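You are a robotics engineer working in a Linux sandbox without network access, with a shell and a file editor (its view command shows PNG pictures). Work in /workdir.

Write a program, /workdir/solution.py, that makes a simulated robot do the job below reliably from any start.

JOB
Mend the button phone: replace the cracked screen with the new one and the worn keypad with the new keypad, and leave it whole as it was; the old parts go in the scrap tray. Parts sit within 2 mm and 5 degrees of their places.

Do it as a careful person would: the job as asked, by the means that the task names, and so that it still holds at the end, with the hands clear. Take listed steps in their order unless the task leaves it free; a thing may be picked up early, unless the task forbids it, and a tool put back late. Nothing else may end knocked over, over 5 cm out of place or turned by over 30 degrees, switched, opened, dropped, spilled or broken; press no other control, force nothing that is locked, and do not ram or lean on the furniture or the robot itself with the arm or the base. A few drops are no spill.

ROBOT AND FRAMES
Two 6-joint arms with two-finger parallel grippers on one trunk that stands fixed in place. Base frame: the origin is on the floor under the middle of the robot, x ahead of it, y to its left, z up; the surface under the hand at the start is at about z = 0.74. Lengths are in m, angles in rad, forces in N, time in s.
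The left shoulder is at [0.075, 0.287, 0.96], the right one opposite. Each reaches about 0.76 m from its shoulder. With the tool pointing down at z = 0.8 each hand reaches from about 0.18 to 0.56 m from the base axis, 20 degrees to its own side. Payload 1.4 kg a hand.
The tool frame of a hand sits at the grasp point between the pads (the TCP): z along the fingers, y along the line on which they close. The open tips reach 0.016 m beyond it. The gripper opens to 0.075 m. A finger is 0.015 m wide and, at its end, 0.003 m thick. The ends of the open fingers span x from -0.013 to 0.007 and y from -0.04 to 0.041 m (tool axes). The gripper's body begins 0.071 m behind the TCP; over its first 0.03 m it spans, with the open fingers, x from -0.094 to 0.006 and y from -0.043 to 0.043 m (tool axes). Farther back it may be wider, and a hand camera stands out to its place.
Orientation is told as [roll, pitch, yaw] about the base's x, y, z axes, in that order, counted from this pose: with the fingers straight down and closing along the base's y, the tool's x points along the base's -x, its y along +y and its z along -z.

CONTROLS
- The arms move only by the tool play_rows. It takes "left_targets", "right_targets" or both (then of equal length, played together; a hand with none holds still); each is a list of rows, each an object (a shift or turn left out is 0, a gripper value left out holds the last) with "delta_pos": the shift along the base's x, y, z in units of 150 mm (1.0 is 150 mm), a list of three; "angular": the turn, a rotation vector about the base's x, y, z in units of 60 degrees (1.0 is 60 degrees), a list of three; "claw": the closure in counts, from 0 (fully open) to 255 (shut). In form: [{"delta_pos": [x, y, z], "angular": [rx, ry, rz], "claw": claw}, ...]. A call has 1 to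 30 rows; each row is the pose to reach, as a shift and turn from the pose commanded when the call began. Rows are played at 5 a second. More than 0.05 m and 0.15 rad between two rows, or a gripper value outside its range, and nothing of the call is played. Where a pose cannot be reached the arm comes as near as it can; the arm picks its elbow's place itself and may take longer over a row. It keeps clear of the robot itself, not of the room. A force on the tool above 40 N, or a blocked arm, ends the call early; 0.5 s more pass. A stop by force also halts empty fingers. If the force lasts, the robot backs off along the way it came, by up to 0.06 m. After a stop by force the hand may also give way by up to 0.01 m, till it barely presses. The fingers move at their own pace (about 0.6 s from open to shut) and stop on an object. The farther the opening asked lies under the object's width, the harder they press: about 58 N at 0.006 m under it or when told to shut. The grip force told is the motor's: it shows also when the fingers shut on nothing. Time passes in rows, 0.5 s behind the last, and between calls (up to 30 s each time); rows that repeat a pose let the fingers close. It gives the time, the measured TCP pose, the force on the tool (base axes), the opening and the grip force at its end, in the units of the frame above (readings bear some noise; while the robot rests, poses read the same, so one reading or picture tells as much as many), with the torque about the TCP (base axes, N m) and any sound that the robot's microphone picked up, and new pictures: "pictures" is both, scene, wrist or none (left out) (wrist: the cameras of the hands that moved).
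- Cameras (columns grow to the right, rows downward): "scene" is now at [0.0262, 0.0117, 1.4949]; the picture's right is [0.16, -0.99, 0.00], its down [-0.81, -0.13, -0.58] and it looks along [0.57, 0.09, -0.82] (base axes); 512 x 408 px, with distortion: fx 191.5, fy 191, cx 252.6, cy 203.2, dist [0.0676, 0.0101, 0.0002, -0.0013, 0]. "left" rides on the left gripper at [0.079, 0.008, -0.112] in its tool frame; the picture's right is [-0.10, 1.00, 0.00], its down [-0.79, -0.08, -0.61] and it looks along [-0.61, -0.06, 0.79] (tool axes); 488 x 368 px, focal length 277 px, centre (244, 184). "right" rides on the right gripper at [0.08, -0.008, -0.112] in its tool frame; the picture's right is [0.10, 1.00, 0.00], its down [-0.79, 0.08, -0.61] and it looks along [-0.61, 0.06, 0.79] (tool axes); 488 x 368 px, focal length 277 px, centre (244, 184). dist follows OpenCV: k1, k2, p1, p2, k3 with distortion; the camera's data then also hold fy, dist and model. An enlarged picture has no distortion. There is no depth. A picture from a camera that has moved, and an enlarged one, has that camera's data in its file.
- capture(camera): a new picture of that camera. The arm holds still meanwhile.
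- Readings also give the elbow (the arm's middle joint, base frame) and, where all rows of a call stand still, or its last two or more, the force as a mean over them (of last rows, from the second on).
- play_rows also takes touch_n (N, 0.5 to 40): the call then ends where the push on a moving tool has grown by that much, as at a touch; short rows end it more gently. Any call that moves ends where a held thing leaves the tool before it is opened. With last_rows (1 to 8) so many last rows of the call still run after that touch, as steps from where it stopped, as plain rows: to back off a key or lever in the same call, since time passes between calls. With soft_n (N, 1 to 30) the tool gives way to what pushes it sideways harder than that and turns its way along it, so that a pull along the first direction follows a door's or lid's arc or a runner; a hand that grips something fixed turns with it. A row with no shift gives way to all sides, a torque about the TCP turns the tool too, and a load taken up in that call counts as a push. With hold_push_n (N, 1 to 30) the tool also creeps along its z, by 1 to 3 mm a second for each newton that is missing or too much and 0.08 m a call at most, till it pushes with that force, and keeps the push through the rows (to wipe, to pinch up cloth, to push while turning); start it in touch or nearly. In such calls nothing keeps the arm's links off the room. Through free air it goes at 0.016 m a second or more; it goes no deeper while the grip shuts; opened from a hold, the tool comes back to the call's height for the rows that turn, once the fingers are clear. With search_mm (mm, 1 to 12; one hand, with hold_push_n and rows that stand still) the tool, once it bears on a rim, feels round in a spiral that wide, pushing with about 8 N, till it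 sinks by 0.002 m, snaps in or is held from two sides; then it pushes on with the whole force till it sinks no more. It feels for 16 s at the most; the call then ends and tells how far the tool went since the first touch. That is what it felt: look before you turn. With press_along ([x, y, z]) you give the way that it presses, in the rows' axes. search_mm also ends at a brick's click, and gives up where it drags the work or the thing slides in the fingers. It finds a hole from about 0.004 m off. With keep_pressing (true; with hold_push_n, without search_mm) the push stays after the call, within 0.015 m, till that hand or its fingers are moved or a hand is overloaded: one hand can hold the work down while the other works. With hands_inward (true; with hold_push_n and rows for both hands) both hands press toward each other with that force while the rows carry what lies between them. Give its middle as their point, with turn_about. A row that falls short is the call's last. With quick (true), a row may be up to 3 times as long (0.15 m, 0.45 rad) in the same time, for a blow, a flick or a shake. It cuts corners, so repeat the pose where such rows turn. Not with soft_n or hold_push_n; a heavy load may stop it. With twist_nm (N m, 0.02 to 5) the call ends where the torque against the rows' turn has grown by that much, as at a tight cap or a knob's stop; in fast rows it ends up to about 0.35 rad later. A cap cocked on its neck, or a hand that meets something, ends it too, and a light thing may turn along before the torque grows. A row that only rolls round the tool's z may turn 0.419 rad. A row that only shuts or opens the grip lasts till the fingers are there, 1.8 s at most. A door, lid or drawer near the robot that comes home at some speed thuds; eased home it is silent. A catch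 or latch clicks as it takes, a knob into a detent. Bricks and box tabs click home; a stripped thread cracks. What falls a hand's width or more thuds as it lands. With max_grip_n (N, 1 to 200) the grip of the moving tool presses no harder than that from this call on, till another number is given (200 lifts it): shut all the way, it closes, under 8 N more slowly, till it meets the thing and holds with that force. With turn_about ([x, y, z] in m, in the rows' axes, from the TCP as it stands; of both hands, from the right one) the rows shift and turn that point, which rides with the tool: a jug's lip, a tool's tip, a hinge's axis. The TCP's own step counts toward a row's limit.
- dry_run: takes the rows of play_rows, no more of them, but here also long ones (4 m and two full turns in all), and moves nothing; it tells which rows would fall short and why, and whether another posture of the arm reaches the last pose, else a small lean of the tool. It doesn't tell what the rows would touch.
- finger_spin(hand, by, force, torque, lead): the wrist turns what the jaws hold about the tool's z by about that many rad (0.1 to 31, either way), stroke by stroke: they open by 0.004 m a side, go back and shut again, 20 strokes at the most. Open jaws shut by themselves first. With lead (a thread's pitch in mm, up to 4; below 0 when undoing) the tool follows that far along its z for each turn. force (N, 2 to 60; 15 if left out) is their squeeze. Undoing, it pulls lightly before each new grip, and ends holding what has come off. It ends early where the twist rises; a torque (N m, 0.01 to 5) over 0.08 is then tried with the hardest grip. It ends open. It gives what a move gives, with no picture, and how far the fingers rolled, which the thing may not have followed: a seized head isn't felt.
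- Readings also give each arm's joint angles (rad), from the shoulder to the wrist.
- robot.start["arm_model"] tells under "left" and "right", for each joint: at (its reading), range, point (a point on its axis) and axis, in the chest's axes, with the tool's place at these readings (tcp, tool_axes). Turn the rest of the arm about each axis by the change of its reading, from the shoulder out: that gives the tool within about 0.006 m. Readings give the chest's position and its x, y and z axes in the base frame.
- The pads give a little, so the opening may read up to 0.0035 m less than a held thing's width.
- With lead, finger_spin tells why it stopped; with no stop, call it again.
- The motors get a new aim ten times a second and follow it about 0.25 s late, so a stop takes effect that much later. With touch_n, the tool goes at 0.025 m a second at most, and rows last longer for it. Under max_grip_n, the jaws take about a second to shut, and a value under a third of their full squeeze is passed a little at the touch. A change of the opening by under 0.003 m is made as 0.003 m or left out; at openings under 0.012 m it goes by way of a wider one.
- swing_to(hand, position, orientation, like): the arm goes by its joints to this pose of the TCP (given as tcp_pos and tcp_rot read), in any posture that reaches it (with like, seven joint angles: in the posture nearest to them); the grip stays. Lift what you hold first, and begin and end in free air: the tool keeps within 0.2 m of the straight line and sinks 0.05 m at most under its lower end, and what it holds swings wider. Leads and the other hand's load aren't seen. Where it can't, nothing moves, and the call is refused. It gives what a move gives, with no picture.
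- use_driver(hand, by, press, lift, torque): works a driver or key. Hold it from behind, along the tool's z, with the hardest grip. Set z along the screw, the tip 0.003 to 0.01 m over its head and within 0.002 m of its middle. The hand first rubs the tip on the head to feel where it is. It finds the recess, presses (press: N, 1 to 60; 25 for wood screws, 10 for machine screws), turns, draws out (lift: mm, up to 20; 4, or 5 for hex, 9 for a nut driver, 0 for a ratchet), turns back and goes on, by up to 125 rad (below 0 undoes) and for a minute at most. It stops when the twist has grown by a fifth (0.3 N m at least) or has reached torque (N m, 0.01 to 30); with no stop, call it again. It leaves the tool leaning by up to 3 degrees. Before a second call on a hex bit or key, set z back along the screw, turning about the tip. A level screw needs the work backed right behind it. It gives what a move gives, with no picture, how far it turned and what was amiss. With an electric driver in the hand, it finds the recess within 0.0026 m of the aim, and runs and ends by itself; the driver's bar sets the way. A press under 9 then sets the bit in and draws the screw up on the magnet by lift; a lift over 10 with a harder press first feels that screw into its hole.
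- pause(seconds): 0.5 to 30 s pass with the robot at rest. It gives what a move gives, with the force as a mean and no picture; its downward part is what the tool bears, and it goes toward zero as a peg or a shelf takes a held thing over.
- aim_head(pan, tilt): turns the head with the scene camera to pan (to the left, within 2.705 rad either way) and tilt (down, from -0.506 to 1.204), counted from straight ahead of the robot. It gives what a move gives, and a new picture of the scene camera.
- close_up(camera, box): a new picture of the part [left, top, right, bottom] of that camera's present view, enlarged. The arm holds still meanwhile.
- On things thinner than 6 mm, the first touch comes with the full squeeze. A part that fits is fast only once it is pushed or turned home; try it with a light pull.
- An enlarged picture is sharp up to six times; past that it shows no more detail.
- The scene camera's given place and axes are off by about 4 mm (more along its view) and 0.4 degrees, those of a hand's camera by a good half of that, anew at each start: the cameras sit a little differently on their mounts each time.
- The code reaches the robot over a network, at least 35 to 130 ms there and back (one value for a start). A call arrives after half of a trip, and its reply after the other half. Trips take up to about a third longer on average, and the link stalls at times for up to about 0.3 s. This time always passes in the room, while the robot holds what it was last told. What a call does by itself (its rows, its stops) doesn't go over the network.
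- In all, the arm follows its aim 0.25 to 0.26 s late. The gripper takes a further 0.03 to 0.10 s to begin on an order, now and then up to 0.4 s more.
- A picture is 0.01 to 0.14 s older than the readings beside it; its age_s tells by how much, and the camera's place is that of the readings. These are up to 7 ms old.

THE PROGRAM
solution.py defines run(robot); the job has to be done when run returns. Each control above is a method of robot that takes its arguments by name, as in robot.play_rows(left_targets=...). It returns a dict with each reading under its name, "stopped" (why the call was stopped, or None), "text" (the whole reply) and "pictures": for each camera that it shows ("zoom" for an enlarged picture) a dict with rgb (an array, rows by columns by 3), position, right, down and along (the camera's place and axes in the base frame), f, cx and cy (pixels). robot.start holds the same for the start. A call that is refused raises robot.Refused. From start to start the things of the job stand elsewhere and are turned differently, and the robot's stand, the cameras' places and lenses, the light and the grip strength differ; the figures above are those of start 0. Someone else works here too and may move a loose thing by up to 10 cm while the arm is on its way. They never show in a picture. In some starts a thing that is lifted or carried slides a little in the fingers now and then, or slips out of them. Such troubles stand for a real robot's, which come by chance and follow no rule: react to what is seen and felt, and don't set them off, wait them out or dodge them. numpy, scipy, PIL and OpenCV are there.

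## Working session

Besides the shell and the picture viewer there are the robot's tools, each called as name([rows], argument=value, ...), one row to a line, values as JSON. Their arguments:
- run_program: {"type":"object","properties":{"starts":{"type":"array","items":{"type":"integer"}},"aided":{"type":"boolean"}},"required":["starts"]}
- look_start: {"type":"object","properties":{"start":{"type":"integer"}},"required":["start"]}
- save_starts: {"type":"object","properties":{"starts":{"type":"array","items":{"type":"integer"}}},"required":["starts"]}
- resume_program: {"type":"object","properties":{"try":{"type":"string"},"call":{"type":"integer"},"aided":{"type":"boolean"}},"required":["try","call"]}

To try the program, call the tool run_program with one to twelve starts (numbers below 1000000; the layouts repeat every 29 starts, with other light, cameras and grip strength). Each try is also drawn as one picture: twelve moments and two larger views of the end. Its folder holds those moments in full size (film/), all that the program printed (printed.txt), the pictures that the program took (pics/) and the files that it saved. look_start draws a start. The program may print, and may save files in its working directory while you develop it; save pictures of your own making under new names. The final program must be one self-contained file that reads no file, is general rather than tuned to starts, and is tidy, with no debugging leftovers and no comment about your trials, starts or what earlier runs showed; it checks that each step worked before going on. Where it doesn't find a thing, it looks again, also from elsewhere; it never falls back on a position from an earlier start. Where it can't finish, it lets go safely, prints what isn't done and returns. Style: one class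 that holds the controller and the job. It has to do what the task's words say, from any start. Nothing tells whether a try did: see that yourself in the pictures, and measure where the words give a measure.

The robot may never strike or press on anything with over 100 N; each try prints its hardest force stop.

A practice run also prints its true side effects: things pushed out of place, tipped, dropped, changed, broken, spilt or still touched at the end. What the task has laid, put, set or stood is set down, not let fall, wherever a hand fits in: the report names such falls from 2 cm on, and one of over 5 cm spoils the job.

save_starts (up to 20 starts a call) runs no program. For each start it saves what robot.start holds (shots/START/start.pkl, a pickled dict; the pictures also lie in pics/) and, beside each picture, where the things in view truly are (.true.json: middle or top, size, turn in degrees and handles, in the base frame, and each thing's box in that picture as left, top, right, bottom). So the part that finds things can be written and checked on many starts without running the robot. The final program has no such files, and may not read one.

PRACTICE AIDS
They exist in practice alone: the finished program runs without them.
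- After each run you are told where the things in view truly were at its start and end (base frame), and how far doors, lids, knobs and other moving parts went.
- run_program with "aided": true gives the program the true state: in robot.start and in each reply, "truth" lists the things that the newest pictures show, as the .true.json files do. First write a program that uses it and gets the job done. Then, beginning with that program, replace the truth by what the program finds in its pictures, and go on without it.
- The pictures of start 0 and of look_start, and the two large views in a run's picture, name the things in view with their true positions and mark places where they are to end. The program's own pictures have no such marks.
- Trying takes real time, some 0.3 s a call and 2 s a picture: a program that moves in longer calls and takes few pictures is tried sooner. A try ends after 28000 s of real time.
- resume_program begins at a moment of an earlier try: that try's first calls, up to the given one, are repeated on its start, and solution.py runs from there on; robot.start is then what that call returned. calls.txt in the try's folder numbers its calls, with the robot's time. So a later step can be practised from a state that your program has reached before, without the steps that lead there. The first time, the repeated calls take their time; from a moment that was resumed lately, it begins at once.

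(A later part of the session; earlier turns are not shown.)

```bash
cd /workdir && cat src/a_head.py src/b_model.py src/c_geom.py src/e_kin.py src/z_debug.py
```

```text
"""Mends the button phone: shell off, old parts into the scrap tray, new screen and keypad in, shell on.

Lengths are in mm, angles in rad, forces in N; poses are 4 x 4 matrices. A thing's frame lies in the middle of its
underside, with x toward the phone's screen end. A hand's frame is the tool frame, moved out to the fingertips.
"""
from itertools import product
from types import SimpleNamespace

import cv2
import numpy as np
from scipy.spatial.transform import Rotation


# ---------------------------------------------------------------- how things look

CORNERS = np.array([(1, -1), (1, 1), (-1, 1), (-1, -1)])
BENCH, FINGER, TRAY_RED, WALL_SHADE = (105, 135, 103), (40, 40, 38), (170, 55, 45), 0.7
FINGER_SECTIONS = [(-0.5, -5.5, 6, 0, 2.8), (-30.5, -33, 6, 0, 7), (-74.5, -75, 6, 0, 27)]
TABLE, BOARD = 740.0, 26.0


def block(x, y, long, wide, radius, foot, top, colour, step=2.0, clear=False):
    """An upright prism on a rounded rectangle. Its edges are sampled every step mm, or not at all for 0.

    A clear block is a window or, without edges, a patch where anything may lie."""
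    return SimpleNamespace(**locals())


def keypad_model(base, key, colours):
    return ([block(0, 0, 49.85, 40.65, 1.4, 0, 5.17, base)]
            + [block(15.76, 11.8 * j, 12.25, 11.05, 2, 5.17, 8.5, colours[j + 1]) for j in (-1, 0, 1)]
            + [block(6 - 8.1 * i, 11.8 * j, 7.35, 11.05, 2, 5.17, 8.5, key) for i in range(4) for j in (-1, 0, 1)])


def plain_model(long, wide, radius, foot, top, colour, step):
    """A thing of one colour, which is known by its outline against a strip of bench."""
    return [block(0, 0, 1.16 * long, 1.18 * wide, radius, 0, 0, BENCH, 0),
            block(0, 0, long, wide, radius, foot, top, colour, step)]


def shifted(model, x, y, z):
    return [block(**{**vars(b), "x": b.x + x, "y": b.y + y, "foot": b.foot + z, "top": b.top + z}) for b in model]


BRACKETS = [(x, inward, side) for x, inward in ((-52.1, 1), (0.1, -1), (1.9, 1), (50.1, -1)) for side in (-1, 1)]
HOLDER = ([block(0, 0, 175.2, 83.4, 4.7, 0, 5.8, (58, 56, 57), 3)]
          + [block(81 * i, 35 * j, 7.1, 7.1, 3.55, 6.5, 6.5, (190, 188, 180), 1.5) for i, j in CORNERS]
          + [block(65.55, 0, 12.5, 33.7, 1, 23.7, 23.7, (120, 122, 125)),
             block(0, 0, 118, 50, 7.5, 20, BOARD, (45, 44, 44), 0),
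             block(-65.55, 0, 12.5, 33.7, 1, 23.7, 23.7, (120, 122, 125)),
             block(-82, 0, 16, 12, 1, 21, 21, (150, 115, 40), 0),
             block(0, 0, 108, 44, 3.2, BOARD, BOARD, (45, 115, 70))]
          + [block(8.6 * i - 44.38, 11.8 * j, 4.82, 4.82, 2.41, BOARD, BOARD, (205, 165, 65), 2.5)
             for i in range(5) for j in (-1, 0, 1)]
          + [block(*chip, 0, BOARD, BOARD, (50, 48, 46))
             for chip in ((8, 0, 3, 20), (30, 8, 12, 12), (24, -9, 8, 6), (36, -9, 6, 8))]
          + [block(x + 1.8 * i, 21.6 * j, 4.8, 1.2, 0, BOARD, 28.3, (30, 30, 30), 0) for x, i, j in BRACKETS]
          + [block(x, 19.8 * j, 1.2, 4.8, 0, BOARD, 28.3, (30, 30, 30), 0) for x, _, j in BRACKETS])
SHELL = [block(0, 0, 117.85, 49.9, 7.1, 0, 7, (48, 85, 145)),
         block(-26, 0, 45.4, 36.3, 0, 7.64, 7.64, (90, 90, 60), clear=True),
         block(26.47, 0, 39.9, 36.4, 0, 7.64, 7.64, (70, 75, 60), clear=True),
         block(51.8, 0, 1.6, 12, 0.8, 7.64, 7.64, (30, 30, 30))]
SCREEN = [block(0, 0, 45.6, 40.55, 1, 0, 5.37, (195, 190, 180), 1.5),
          block(0, 0, 42.85, 37.85, 0, 5.37, 5.37, (48, 54, 54), 1),
          block(-19.27, 0, 4.3, 37.85, 0, 5.37, 5.37, (190, 125, 40), 1)]
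NEW_KEYPAD = keypad_model((135, 135, 132), (200, 198, 190), [(180, 52, 45), (58, 58, 60), (45, 135, 65)])
WORN_KEYPAD = keypad_model((115, 90, 50), (165, 130, 65), [(150, 85, 55), (115, 90, 55), (110, 110, 50)])
SCREEN_BACK = plain_model(45.6, 40.55, 1, 0, 5.37, (195, 190, 180), 1.5)
NEW_KEYPAD_BACK = plain_model(49.85, 40.65, 1.4, 3.3, 8.5, (160, 160, 156), 1.5)
WORN_KEYPAD_BACK = plain_model(49.85, 40.65, 1.4, 3.3, 8.5, (150, 125, 70), 1.5)
TRAY = plain_model(150, 110, 10, 0, 24, TRAY_RED, 4)
TRAY_FLOOR = block(0, 0, 140, 100, 7, 4, 4, TRAY_RED)
MAT = (plain_model(160, 80, 9, 0, 3, (185, 175, 160), 4)
       + [block(42 * i, 0, 66, 52, 2, 3, 3, (185, 175, 160), 0, clear=True) for i in (-1, 1)]
       + [block(42 * i, 0, 32, 28, 2, 3, 13, (170, 160, 145), 0, clear=True) for i in (-1, 1)])


# ---------------------------------------------------------------- poses

def pose(x=0.0, y=0.0, z=0.0, yaw=0.0, pitch=0.0, roll=0.0):
    matrix = np.eye(4)
    matrix[:3, :3] = Rotation.from_euler("xyz", [roll, pitch, yaw]).as_matrix()
    matrix[:3, 3] = x, y, z
    return matrix


def inverse(matrix):
    return np.linalg.inv(matrix)


def apply(matrix, points):
    return np.asarray(points, float) @ matrix[:3, :3].T + matrix[:3, 3]


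def moved(matrix, shift=(0, 0, 0), turn=(0, 0, 0)):
    """The pose shifted, and turned about its own origin, in the outer frame's axes."""
    result = matrix.copy()
    result[:3, :3] = Rotation.from_rotvec(turn).as_matrix() @ matrix[:3, :3]
    result[:3, 3] += shift
    return result


def difference(goal, now):
    """The shift and the rotation vector that take one pose to the other."""
    turn = Rotation.from_matrix(goal[:3, :3] @ now[:3, :3].T).as_rotvec()
    return np.r_[goal[:3, 3] - now[:3, 3], turn]


def straight_path(start, end, step):
    """Poses from start (left out) to end, at most step mm and 0.12 rad apart."""
    change = difference(end, start)
    count = int(max(length(change[:3]) / step, length(change[3:]) / 0.12)) + 1
    return [moved(start, *np.split(change * (k + 1) / count, 2)) for k in range(count)]


def yaw_of(matrix):
    return float(np.arctan2(-matrix[0, 1], matrix[1, 1]))


def tilt_of(matrix):
    return float(np.arccos(np.clip(matrix[2, 2], -1, 1)))


def standing(matrix):
    return pose(*matrix[:2, 3], TABLE, yaw_of(matrix))


def length(vector):
    return float(np.linalg.norm(vector))


# ---------------------------------------------------------------- arm kinematics

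DOWN = np.diag([-1.0, 1, -1, 1])
TIPS = pose(z=16.5)
TIP_CORNER = 6.2
HAND_BODY = np.array([(x, side * y, z) for side in (-1, 1) for x, y, z in (
    (57, 28, -106), (101, 28, -112), (101, 28, -150), (0, 70, -110), (6, 43, -87), (-94, 43, -87))])
TRUNK_FRONT, TRUNK_TOP = 180, 852
JOINT_STIFFNESS = np.array([80, 80, 80, 10, 10, 10]) * 1000.0
JOINT_ROOM = np.array([0.15, 0.15, 0.55, 0.1, 0.15, 0.15])
JOINT_LAG = np.array([2.5, 10, 3, 1, 2.5, 2.5]) / 1000


def make_chain(reading, hand):
    """The six joints of an arm in the base frame, from the robot's own arm model."""
    model = reading["arm_model"][hand]
    chest, tool = np.eye(4), np.eye(4)
    chest[:3, :3] = Rotation.from_matrix(np.transpose(reading["chest axes"])).as_matrix()
    chest[:3, 3] = 1000 * np.array(reading["chest position"])
    tool[:3, :3] = Rotation.from_matrix(np.transpose(model["tool_axes"])).as_matrix()
    tool[:3, 3] = 1000 * np.array(model["tcp"])
    used = np.linalg.norm(model["axis"], axis=1) > 0.5
    axes = np.array(model["axis"])[used] @ chest[:3, :3].T
    return SimpleNamespace(at=np.array(model["at"])[used], limits=np.array(model["range"])[used],
                           tool=chest @ tool @ TIPS, points=apply(chest, 1000 * np.array(model["point"])[used]),
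                           axes=axes / np.linalg.norm(axes, axis=1, keepdims=True))


def forward(chain, joints):
    """The tool's pose and its Jacobian at these joint angles."""
    frame, points, axes = np.eye(4), [], []
    turns = Rotation.from_rotvec(chain.axes * (joints - chain.at)[:, None]).as_matrix()
    for point, axis, turn in zip(chain.points, chain.axes, turns):
        points.append(apply(frame, point))
        axes.append(frame[:3, :3] @ axis)
        link = np.eye(4)
        link[:3, :3], link[:3, 3] = turn, point - turn @ point
        frame = frame @ link
    tool = frame @ chain.tool
    return tool, np.c_[np.cross(axes, tool[:3, 3] - np.array(points)), axes].T


def solve_joints(chain, tool, joints):
    """Joint angles near the given ones that reach the tool's pose, or None."""
    weights, least = np.array([1, 1, 1, 200, 200, 200]), np.inf
    for _ in range(40):
        now, jacobian = forward(chain, joints)
        miss, jacobian = weights * difference(tool, now), weights[:, None] * jacobian
        if length(miss) < 0.005:
            return joints
        if length(miss) > 0.99 * least:
            break
        step = np.linalg.solve(jacobian.T @ jacobian + (1 + miss @ miss) * np.eye(6), jacobian.T @ miss)
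        joints, least = np.clip(joints + step, *chain.limits.T), length(miss)
    return None


def grip_pose(lean, height):
    """A hand that leans forward over the middle of a part, with its lowest point at this height."""
    return pose(10 * abs(lean) - 7, 0, height + 11.5 * max(-lean, 0), pitch=-lean) @ DOWN @ pose(-TIP_CORNER)


def finger_sweep(size, opening):
    """Points in the hand's frame on the room that the fingers need to shut from an opening to a size."""
    tips = product((-5.5, 0, 6), np.linspace(size / 2 + 1, opening / 2 + 3.5, 5), [0])
    flanks = [(x, opening / 2 + y, z) for back, y, z in ((-15, 5, -10), (-33, 7.5, -30)) for x in (back, 6)]
    return np.array([(x, side * y, z) for x, y, z in list(tips) + flanks for side in (-1, 1)])

# ======== debug
import pickle, traceback, inspect, time
np.set_printoptions(precision=1,suppress=True,linewidth=200,floatmode='fixed')
DROP=0.0
def dd(a,b):
    d=difference(a,b); d[3:]=np.degrees(d[3:]); return d
LOG=[]; OUT=[]; TR=[]; RNG=np.random.default_rng()
def say(*a): OUT.append(' '.join(str(x) for x in a))
class Counted:
    def __init__(s,r): s._r=r; s.n=0; s.T={}
    def __getattr__(s,k):
        a=getattr(s._r,k)
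        if k in('start','Refused'): return a
        def f(**kw):
            s.n+=1; r=a(**kw)
            for t in r.get('truth') or []: s.T[t['name']]=t
            extra=[l for l in r['text'].split('\n') if l and 'of its own' not in l and not l.startswith(('left','right','chest','head ','t:','picture','truth','stopped'))]
            if extra or r.get('stopped'): say('  !!',s.n,k,r.get('stopped'),extra)
            return r
        return f
_track=track
def track(view,scene,index,*a):
    p,sc=_track(view,scene,index,*a); sc2=list(scene); sc2[index]=(scene[index][0],p); view.fits.append((sc2,index,sc,scene[index][1])); return p,sc
_adjust=adjust
def adjust(*a):
    global AG
    r=_adjust(*a)
    if len(a[1].points) and not hasattr(a[1],'owners'): AG=r[1].mean()
    return r
class Debug(PhoneMender):
    dropped=()
    def zoom(s,*a):
        v=super().zoom(*a); v.n=s.robot.n; v.fits=[]; v.truth=dict(s.robot.T); v.state={t.name:(t.pose,t.face,t.fitted) for t in s.things}; LOG.append(v); return v
    def sight(s,view,thing,shift,turn,**k):
        try: p=super().sight(view,thing,shift,turn,**k)
        except RuntimeError: say('  sight FAIL',view.n,thing.name,'%.2f'%view.fits[-1][2]); raise
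        say('  sight',view.n,thing.name,'%.2f'%view.fits[-1][2],dd(p,thing.pose)); return p
    def best_match(s,*a):
        b=super().best_match(*a); s.sc.append(round(b[0],2)); return b
    def spot(s,view,thing,*a,**k):
        old=thing.pose; s.sc=[]; r=super().spot(view,thing,*a,**k); say('  spot',getattr(view,'n','o%d'%s.robot.n),thing.name,r,s.sc,dd(thing.pose,np.eye(4) if old is None else old) if r else '','FACE DOWN' if thing.face else '')
        if r and hasattr(view,'fits'): view.fits.append((*s.scene(view,thing,thing.pose),0,None))
        return r
    def settle(s,h,g,*a):
        n=s.robot.n; e=dd(s.tool(h),g); super().settle(h,g,*a); say('  settle',e,s.robot.n-n,dd(s.tool(h),g))
    def follow(s,h,*a):
        try: super().follow(h,*a)
        finally:
            q=s.joints_for(h,s.read(h)); c=solve_joints(h.chain,h.command,q); TR.append(' '.join(str(x) for x in (s.robot.n,h.name[0],inspect.currentframe().f_back.f_back.f_code.co_name,s.tool(h)[:3,3],'lag',None if c is None else np.round(1000*(c-q)).astype(int),s.reading[h.name+'_wrist_force'],'w%.1f'%s.width(h),s.reading[h.name+'_finger_force'])))
    def press(s,h,f,**k):
        T=s.tool(h); super().press(h,f,**k); say('  press',f,s.reading[h.name+'_wrist_force'],dd(s.tool(h),T))
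    def lower(s,h):
        n=s.robot.n; super().lower(h); say('  lower',s.robot.n-n,s.reading[h.name+'_wrist_force'],'z %.1f'%(s.tool(h)@h.held)[2,3])
    def misfit(s,p):
        r=super().misfit(p); t=s.robot.T.get(p.name,{}); say(' MISFIT',s.robot.n,inspect.currentframe().f_back.f_code.co_name,p.name,np.array(r),np.round(dd(inverse(s.phone.pose)@p.pose,p.seat),2).tolist(),t.get('centre'),t.get('tilt')); return r
    def choose_grip(s,p,*a):
        t=time.process_time(); h,g=super().choose_grip(p,*a); say('GRIP',s.robot.n,p.name,dd(p.pose,np.eye(4)),h.name,np.round(g.posture,2).tolist(),'z %.1f open %.0f cost %.1f %.0fs'%(g.tool[2,3],g.opening-g.size,g.cost,time.process_time()-t)); return h,g
    def calibrate(s,h):
        M=h.mount; super().calibrate(h); say(' calib',h.name,'%.2f'%AG,dd(h.mount,M),dd(s.tool(h),s.read(h)))
    def pick(s,p,*a):
        h=super().pick(p,*a); say(' picked',s.robot.n,'w %.1f'%s.width(h),'corner',apply(inverse(h.held),[6.2,0,0]),dd(inverse(h.held)@DOWN,np.eye(4))[3:]); return h
    def carry(s,h,dest,height):
        p=h.load; place=dest(h,p,inverse(h.held)); key=(p.name,dest.__name__)
        if place is not None and key not in s.dropped and (p is s.shell or dest!=s.bench_place):
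            s.dropped+=(key,)
            if RNG.random()<DROP:
                s.rise(h); a=s.tool(h); b=place@inverse(h.held); b[2,3]=a[2,3]; u=RNG.uniform(0,0.9); d=difference(b,a)*u
                s.move(h,moved(a,d[:3],d[3:])); say('PRINT drop %.2f'%u); h.load=None; s.play(h,[h.command]*2,width=75); h.load=p
                s.play(h,[moved(h.command,(0,0,20))]*2); s.play(h,[h.command]*5,width=0)
        super().carry(h,dest,height)
def run(robot):
    import builtins
    global print
    def print(*a): say('PRINT',R.n,*a)
    R=Counted(robot)
    try: Debug(R).mend()
    except Exception: say('CRASH',traceback.format_exc()[-500:])
    for v in LOG: v.rgb=None
    pickle.dump(LOG,open('log.pkl','wb')); open('trace.txt','w').write('\n'.join(TR)+'\n'); open('log.txt','w').write('\n'.join(OUT)+'\n')
    builtins.print('; '.join(l[6:].replace('Mishap: ','') for l in OUT if l.startswith(('CRASH','PRINT'))))
```

```bash
cd /workdir && cat src/d_vision.py; cat ed.py ov.py lib.py tplan.py; ls runs | tail -20
```

```text
# ---------------------------------------------------------------- pictures

def make_view(picture):
    """A picture with its lens and the pose that the robot gives for its camera."""
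    camera = np.eye(4)
    axes = np.column_stack([picture["right"], picture["down"], picture["along"]])
    camera[:3, :3] = Rotation.from_matrix(axes).as_matrix()
    camera[:3, 3] = 1000 * np.asarray(picture["position"])
    return SimpleNamespace(rgb=np.asarray(picture["rgb"], np.float32), camera=camera, f=picture["f"],
                           centre=np.array([picture["cx"], picture["cy"]]) - 0.5, fingers=[])


def project(view, points):
    """Pixels of points given in the camera's frame."""
    return view.f * points[..., :2] / np.maximum(points[..., 2:], 5.0) + view.centre


def sample(image, pixels, mode=cv2.INTER_LINEAR):
    return cv2.remap(image, pixels.astype(np.float32), None, mode, borderMode=cv2.BORDER_REPLICATE)


def stitched(views, centre, span):
    """Joins pictures taken from one point into a view straight down on this part of the bench, 1 mm a pixel."""
    eye = views[0].camera[:3, 3]
    x, y = np.meshgrid(np.arange(-span[0], span[0]), np.arange(span[1], -span[1], -1))
    ground = np.stack([x, y, 0 * x], -1) + centre
    rgb = np.zeros(ground.shape, np.float32)
    for view in views:
        pixels = project(view, apply(inverse(view.camera), ground))
        inside = np.all((pixels >= 0) & (pixels < view.rgb.shape[1::-1]), axis=-1)
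        rgb[inside] = sample(view.rgb, pixels, cv2.INTER_CUBIC)[inside].clip(0, 255)
    return SimpleNamespace(rgb=rgb, camera=pose(*eye, roll=np.pi), f=eye[2] - centre[2], fingers=[],
                           centre=(eye - ground[0, 0])[:2] * (1, -1))


def outline(block, step):
    """Points round a block's rounded rectangle, and the outward normals there."""
    half = np.array([block.long, block.wide]) / 2 - block.radius
    points, normals = [], []
    for k, (start, end) in enumerate(zip(CORNERS, np.roll(CORNERS, -1, 0))):
        count = int(np.ceil(length((end - start) * half) / step))
        for share in (np.arange(count) + 0.5) / max(count, 1):
            points.append((start + share * (end - start)) * half)
            normals.append(k * np.pi / 2)
        count = int(np.ceil(2 * block.radius / step)) if block.radius >= 1 else 0
        for share in (np.arange(count) + 0.5) / max(count, 1):
            points.append(end * half)
            normals.append((k + share) * np.pi / 2)
    normals = np.c_[np.cos(normals), np.sin(normals)]
    return np.array(points) + block.radius * normals + (block.x, block.y), normals


def polygon(block, z):
    half = np.array([block.long, block.wide]) / 2 - block.radius
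    angles = (np.arange(4)[:, None] + np.linspace(0, 1, 7)) * np.pi / 2
    arcs = block.radius * np.stack([np.cos(angles), np.sin(angles)], -1)
    flat = (np.roll(CORNERS, -1, 0)[:, None] * half + arcs).reshape(-1, 2) + (block.x, block.y)
    return np.c_[flat, np.full(len(flat), z)]


def fill(image, pixels, value):
    hull = cv2.convexHull(np.round(16 * np.clip(pixels, -8000, 8000)).astype(np.int32))
    cv2.fillConvexPoly(image, hull, value, shift=4)


def paint(view, scene, index):
    """Draws the (model, pose in the camera) pairs from the lowest up, as a map of face numbers.

    Gives the map, the faces' colours, and the number of each model's first face. A block has two faces, wall
    and top; face 0 is the bench and face 1 the fingers. The indexed model shows through windows above it."""
    faces = np.zeros(view.rgb.shape[:2], np.float32)
    colours, firsts = [BENCH, FINGER], []
    for number, (model, placed) in enumerate(scene):
        firsts.append(len(colours))
        below = faces.copy()
        for block in model:
            top = project(view, apply(placed, polygon(block, block.top)))
            if block.foot < block.top:
                foot = project(view, apply(placed, polygon(block, block.foot)))
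                fill(faces, np.vstack([top, foot]), len(colours))
            fill(faces, top, len(colours) + 1)
            if block.clear and number > index:
                faces = np.where(faces == len(colours) + 1, below, faces)
            colours += [np.multiply(block.colour, WALL_SHADE), block.colour]
    hidden = np.zeros(faces.shape, np.uint8)
    for piece in view.fingers:
        fill(hidden, project(view, piece), 1)
    faces[cv2.dilate(hidden, np.ones((9, 9), np.uint8)) > 0] = 1
    return faces, np.array(colours, float), firsts


def visible_edges(view, scene, index):
    """The edge points of one model of the scene that the camera should see.

    Gives the points, their outward normals in the picture and the change of colour along those normals."""
    model, placed = scene[index]
    faces, colours, firsts = paint(view, scene, index)
    points, tangents, owners = [], [], []
    for k, block in enumerate(model):
        if block.step:
            flat, normals = outline(block, block.step)
            for side, z in enumerate((block.foot, block.top)):
                if side or block.foot < block.top:
                    points.append(np.c_[flat, np.full(len(flat), z)])
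                    tangents.append(np.c_[-normals[:, 1], normals[:, 0], np.zeros(len(flat))])
                    owners.append(np.full(len(flat), firsts[index] + 2 * k + side))
    points, tangents, owners = np.vstack(points), np.vstack(tangents), np.concatenate(owners)
    pixels = project(view, apply(placed, points))
    along = project(view, apply(placed, points + 0.1 * tangents)) - pixels
    normals = np.c_[-along[:, 1], along[:, 0]] / (np.linalg.norm(along, axis=1, keepdims=True) + 1e-9)
    inner, outer = sample(faces, np.stack([pixels - 1.5 * normals, pixels + 1.5 * normals]),
                          cv2.INTER_NEAREST).astype(int)
    change = colours[outer] - colours[inner]
    contrast = np.linalg.norm(change, axis=1)
    keep = (inner == owners) & (outer != 1) & (outer // 2 != owners // 2) & (contrast > 25)
    keep &= np.all((pixels > 4) & (pixels < np.array(faces.shape[::-1]) - 5), axis=1)
    return SimpleNamespace(points=points[keep], normals=normals[keep], change=change[keep] / contrast[keep, None],
                           owners=owners[keep] - firsts[index])


def match_edges(view, edges, placed, reach):
    """Looks along each normal, up to reach pixels, for the expected change of colour."""
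    pixels = project(view, apply(placed, edges.points))
    offsets = np.arange(-reach - 1.5, reach + 1.6, 0.5)
    smooth = cv2.GaussianBlur(view.rgb, (0, 0), 0.7 if reach < 8 else 1.2)
    profiles = sample(smooth, pixels[:, None] + offsets[:, None] * edges.normals[:, None], cv2.INTER_CUBIC)
    levels = np.einsum("nkc,nc->nk", profiles, edges.change)
    slopes = levels[:, 4:] - levels[:, :-4]
    middle, before, after = slopes[:, 1:-1], slopes[:, :-2], slopes[:, 2:]
    offsets = offsets[3:-3]
    strength = middle / (profiles[:, 3:-3].mean(axis=2) + 25)
    peaks = (middle >= before) & (middle >= after) & (strength > 0.07)
    merit = np.where(peaks, np.sqrt(np.abs(strength)) * np.exp(-0.5 * (offsets / reach) ** 2), 0)
    best = np.arange(len(pixels)), merit.argmax(axis=1)
    bend = np.minimum(before[best] - 2 * middle[best] + after[best], -1e-6)
    found = offsets[best[1]] + 0.25 * np.clip((before[best] - after[best]) / bend, -1, 1)
    return pixels + found[:, None] * edges.normals, merit[best] > 0


def adjust(view, edges, placed, prior, stiffness, reach):
    """Robust least squares of a pose on the matched edges, held toward a prior pose.

    Gives the pose and which edge points agree with it."""
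    targets, valid = match_edges(view, edges, placed, reach)
    for scale in np.geomspace(max(reach, 2), max(reach / 4, 1.2), 6):
        points = apply(placed, edges.points)
        misses = np.sum((targets - project(view, points)) * edges.normals, axis=1)
        weights = valid * np.clip(1 - (misses / scale) ** 2, 0, 1) ** 2 / (1 + reach / 4) ** 2
        depth = points[:, 2:]
        slope = view.f / depth * np.c_[edges.normals, -np.sum(edges.normals * points[:, :2] / depth, axis=1)]
        jacobian = np.c_[slope, np.cross(points - placed[:3, 3], slope)]
        step = np.linalg.solve(jacobian.T @ (weights[:, None] * jacobian) + stiffness,
                               jacobian.T @ (weights * misses) + stiffness @ difference(prior, placed))
        placed = moved(placed, step[:3], step[3:])
    return placed, valid & (np.abs(misses) < 1.2)


def firmness(shift, turn, axes=np.eye(3)):
    """The weight matrix of a prior with these spreads (mm, rad) along and about the given axes."""
    weights = np.zeros((6, 6))
    weights[:3, :3] = axes @ np.diag(np.ones(3) / np.square(shift)) @ axes.T
    weights[3:, 3:] = axes @ np.diag(np.ones(3) / np.square(turn)) @ axes.T
    return weights


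def fit(view, scene, index, stiffness, reaches=(10, 5, 3, 2)):
    """Fits one model of the scene to the picture; gives its pose and the share of its edges that were found."""
    scene = list(scene)
    model, prior = scene[index]
    placed, score = prior, 0.0
    for reach in reaches:
        edges = visible_edges(view, scene, index)
        if len(edges.points) < 25:
            return prior, 0.0
        placed, agree = adjust(view, edges, placed, prior, stiffness, reach)
        scene[index], score = (model, placed), float(agree.mean())
    return placed, score


def candidates(view, model, centre, span, turns, count, grain):
    """Likely poses of a model, turned in one of these ways, within span of centre, with their likeness.

    Its top is matched in a view from above with grain mm a pixel."""
    top = max(block.top for block in model)
    shapes = [polygon(block, 0) for block in model]
    radius = int(np.linalg.norm(np.vstack(shapes), axis=1).max() / grain) + 4
    axes = [c + grain * np.arange(-int(s / grain) - radius, int(s / grain) + radius + 1) for c, s in zip(centre, span)]
    x, y = np.meshgrid(*axes)
    ground = np.stack([x, y, np.full(x.shape, centre[2] + top)], -1)
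    ray = centre - view.camera[:3, 3]
    smooth = cv2.GaussianBlur(view.rgb, (0, 0), max(0.4 * grain * view.f / length(ray), 0.3))
    above = shade_free(sample(smooth, project(view, apply(inverse(view.camera), ground))))
    scores = []
    for turn in turns:
        pattern = np.full((2 * radius + 1, 2 * radius + 1, 3), BENCH, np.float32)
        mask = np.zeros(pattern.shape[:2], np.uint8)
        for block, shape in zip(model, shapes):
            corners = apply(turn, shape)
            corners = (corners - corners[:, 2:] * ray / ray[2])[:, :2] / grain + radius
            fill(pattern, corners, block.colour)
            fill(mask, corners, int(block.step > 0 or not block.clear))
        scores.append(cv2.matchTemplate(above, shade_free(pattern), cv2.TM_CCOEFF_NORMED, mask=mask))
    scores = np.nan_to_num(np.array(scores), nan=-1, posinf=-1, neginf=-1)
    headings, normals = np.array(turns)[:, :3, 0], np.array(turns)[:, :3, 2]
    found = []
    for _ in range(count):
        k, row, column = np.unravel_index(scores.argmax(), scores.shape)
        middle = pose(axes[0][column + radius], axes[1][row + radius], centre[2] + top)
        found.append((middle @ turns[k] @ pose(z=-top), float(scores.max())))
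        alike = (headings @ headings[k] > 0.8) & (normals @ normals[k] > 0.99)
        scores[alike, max(row - 4, 0):row + 5, max(column - 4, 0):column + 5] = -1
    return found


def shade_free(rgb):
    """Brightness and two hues on a log scale, with the hues stressed, so that shadows count for little."""
    red, green, blue = cv2.split(np.log(cv2.GaussianBlur(rgb, (0, 0), 0.8) + 20))
    return cv2.merge([(red + green + blue) / 3, 1.5 * (red - green), 1.5 * (blue - (red + green) / 2)])


def hues_against_bench(rgb):
    """How much redder and bluer each pixel is than the bench, which fills most of the picture."""
    hues = shade_free(rgb)[..., 1:]
    return hues - np.median(hues[rgb.any(axis=-1)], axis=0)


def finger_pieces(width):
    """The fingers at this opening as convex pieces in the tool's frame, the two tips first."""
    pieces = []
    for pair in zip(FINGER_SECTIONS, FINGER_SECTIONS[1:]):
        for side in (1, -1):
            pieces.append(np.array([(x, side * (width / 2 + y), z) for z, back, front, inner, outer in pair
                                    for x in (back, front) for y in (inner, outer)]))
    return pieces


def finger_edges(view, tool, width):
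    """Points on the outline of the fingertips, as seen with the tool at this pose in the camera."""
    points, normals = [], []
    for piece in finger_pieces(width)[:2]:
        pixels = project(view, apply(tool, piece))
        hull = cv2.convexHull(pixels.astype(np.float32), returnPoints=False).ravel()
        for a, b in zip(hull, np.roll(hull, -1)):
            if max(piece[a, 2], piece[b, 2]) == piece[:, 2].max():
                along = (pixels[b] - pixels[a]) / length(pixels[b] - pixels[a])
                for share in np.linspace(0.2, 0.8, 12):
                    points.append(piece[a] + share * (piece[b] - piece[a]))
                    normals.append((along[1], -along[0]))
    change = np.subtract(BENCH, FINGER) / length(np.subtract(BENCH, FINGER))
    return SimpleNamespace(points=np.array(points), normals=np.array(normals), change=np.tile(change, (len(points), 1)))


def slide_search(view, scene, index, reach):
    """Slides a model across the picture, up to reach pixels, to where its edges answer best."""
    placed = scene[index][1]
    edges = visible_edges(view, scene, index)
    if len(edges.points) < 25:
        return placed, 0.0
    some = slice(None, None, len(edges.points) // 300 + 1)
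    pixels, normals = project(view, apply(placed, edges.points[some]))[:, None], edges.normals[some, None]
    steps = np.arange(-reach, reach + 1, 2.0)
    shifts = np.stack(np.meshgrid(steps, steps), -1).reshape(-1, 2)
    smooth = cv2.GaussianBlur(view.rgb, (0, 0), 1.2)
    inner, outer = sample(smooth, pixels + shifts - 2 * normals), sample(smooth, pixels + shifts + 2 * normals)
    answers = np.einsum("nkc,nc->nk", outer - inner, edges.change[some]) / ((outer + inner)[..., 1] / 2 + 25)
    answers = np.tanh(np.maximum(answers, -0.05) / 0.5).mean(axis=0)
    shift = shifts[answers.argmax()] * np.median(apply(placed, edges.points)[:, 2]) / view.f
    return moved(placed, (*shift, 0)), float(answers.max())


def track(view, scene, index, shift, turn, good):
    """Fits a model that may lie off its pose by about shift (mm) and turn (rad), searching wider until it is good."""
    model, prior = scene[index]
    stiffness = firmness(shift, turn)
    reach = int(np.clip(2 * shift * view.f / prior[2, 3], 8, 44))

    def scene_with(placed):
        return scene[:index] + [(model, placed)] + scene[index + 1:]

    def refined(placed):
        return fit(view, scene_with(placed), index, stiffness, (6, 4, 3, 2))

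    best = refined(slide_search(view, scene, index, reach)[0])
    if best[1] < good:
        ray = prior[:3, 3] / length(prior[:3, 3])
        guesses = [moved(prior, 1.5 * shift * depth * ray) @ pose(yaw=turn * yaw, pitch=1.2 * turn * pitch)
                   for depth in (-1, 0, 1) for yaw in (-1, 0, 1) for pitch in (-1, 0, 1)]
        slid = sorted((slide_search(view, scene_with(guess), index, reach) for guess in guesses), key=lambda s: -s[1])
        best = max([best, refined(prior)] + [refined(placed) for placed, _ in slid[:3]], key=lambda f: f[1])
    return best
import re
def sub(f,a,b):
    f='/workdir/src/'+f; s=open(f).read(); assert s.count(a)==1,(f,a,s.count(a)); open(f,'w').write(s.replace(a,b))
def swap(f,name,new):
    f='/workdir/src/'+f; s=open(f).read(); indent=re.search(r'^( *)def %s\('%name,s,re.M).group(1)
    m=re.search(r'^%sdef %s\(.*?(?=\n\n+(?:%s)?(?:def |# -----|class )|\Z)'%(indent,name,indent),s,re.S|re.M)
    open(f,'w').write(s[:m.start()]+new.strip('\n')+(s[m.end():] or '\n'))
from lib import *
# ov.py run cols scale n1 n2 ... : overlays of logged fits
def views(run):
    L=pickle.load(open(f'runs/{run}/log.pkl','rb'))
    for v,f in zip(L,sorted(glob.glob(f'runs/{run}/pics/*_zoom.png'),key=lambda f:int(os.path.basename(f).split('_')[0]))): v.rgb=cv2.imread(f)[...,::-1].astype(np.float32)
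    return {v.n:v for v in L}
if __name__=='__main__':
    V=views(sys.argv[1]); fs=[]
    for n in sys.argv[4:]:
        v=V[int(n)]; im=cv2.resize(v.rgb.astype('u1')[...,::-1],None,fx=2,fy=2,interpolation=cv2.INTER_CUBIC); base=im.copy()
        for sc,i,s,_ in v.fits:
            o=overlay(v,sc,i); m=(o!=base).any(2); im[m]=o[m]
        cv2.imwrite(f'v/{n}.png',im); fs.append(f'v/{n}.png')
    os.system(f'python3 mont.py v/m.png {sys.argv[2]} {sys.argv[3]} '+' '.join(fs))
import glob,json,pickle,time,sys,os
exec(''.join(open(f).read() for f in sorted(glob.glob('/workdir/src/[a-y]_*.py'))))
from dev import load
np.set_printoptions(precision=2,suppress=True,linewidth=200)
def dd(a,b):
    d=difference(a,b); d[3:]=np.degrees(d[3:]); return d
def truth(n):
    T={}
    for f in glob.glob(f'/workdir/shots/{n%29}/pics/*.true.json'):
        for t in json.load(open(f))['things']:
            if 'centre' in t: T[t['name']]=pose(t['centre'][0]*1000,t['centre'][1]*1000,t['foot_top_z'][0]*1000,np.radians(t['yaw']+90))
    return T
def overlay(view,scene,index):
    im=cv2.resize(view.rgb.astype('u1')[...,::-1],None,fx=2,fy=2,interpolation=cv2.INTER_CUBIC)
    e=visible_edges(view,scene,index)
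    if len(e.points):
        px=project(view,apply(scene[index][1],e.points)); t,ok=match_edges(view,e,scene[index][1],2); ok&=np.linalg.norm(t-px,axis=1)<1.2
        for p,o in zip(px,ok): cv2.circle(im,tuple(np.round(p*2+.5).astype(int)),1,(0,255,0) if o else (0,0,255),-1)
    return im
from drops import *
for run in ('021_start22','021_start23','019_start17','019_start19'):
    V=views(run); r=pickle.load(open('shots/%s/start.pkl'%run[9:],'rb')); m=PhoneMender(SimpleNamespace(start=r))
    O=[v for v in V.values() if not v.fingers]
    m.bench=stitched(O[:2],AREA_CENTRE,np.add(AREA_SPAN,50)); m.overview=lambda: m.bench; m.survey()
    for v in(m.bench,stitched(O[-2:],AREA_CENTRE,np.add(AREA_SPAN,50))):
        floor = apply(m.tray.pose @ pose(z=8), footprint(m.tray, -8, 40)); red, blue = sample(hues_against_bench(v.rgb), project(v, apply(inverse(v.camera), floor))[None])[0].T
        k=(red<0.9)&(blue<-0.4); s=(red<0.9)&(red>0.12)&(blue>-0.15); print(np.percentile(red,[1,50]),k.mean(),s.mean(),[np.median(np.c_[red,blue][x],axis=0) for x in(k,s) if x.any()])
    o=[]
    for p,d in((m.shell,m.bench_place),(m.old_screen,m.tray_place),(m.old_keypad,m.tray_place),(m.screen,m.seat_place),(m.keypad,m.seat_place),(m.shell,m.seat_place)):
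        p.spare=m.free_spot(p); m.tray_spot=m.free_tray_spot(p); h,g=m.choose_grip(p,d); p.pose=d(h,p,g.tool); o.append('%s %.2f %s'%(h.name[0],g.posture[1],p.pose[:2,3].astype(int)));  p.fitted=d==m.seat_place
    print(o)
016_start5
017_start0
018_start0
019_start15
019_start16
019_start17
019_start18
019_start19
019_start20
020_start21
020_start22
021_start21
021_start22
021_start23
021_start24
022_start23
023_start23
024_start21
024_start22
024_start23
```

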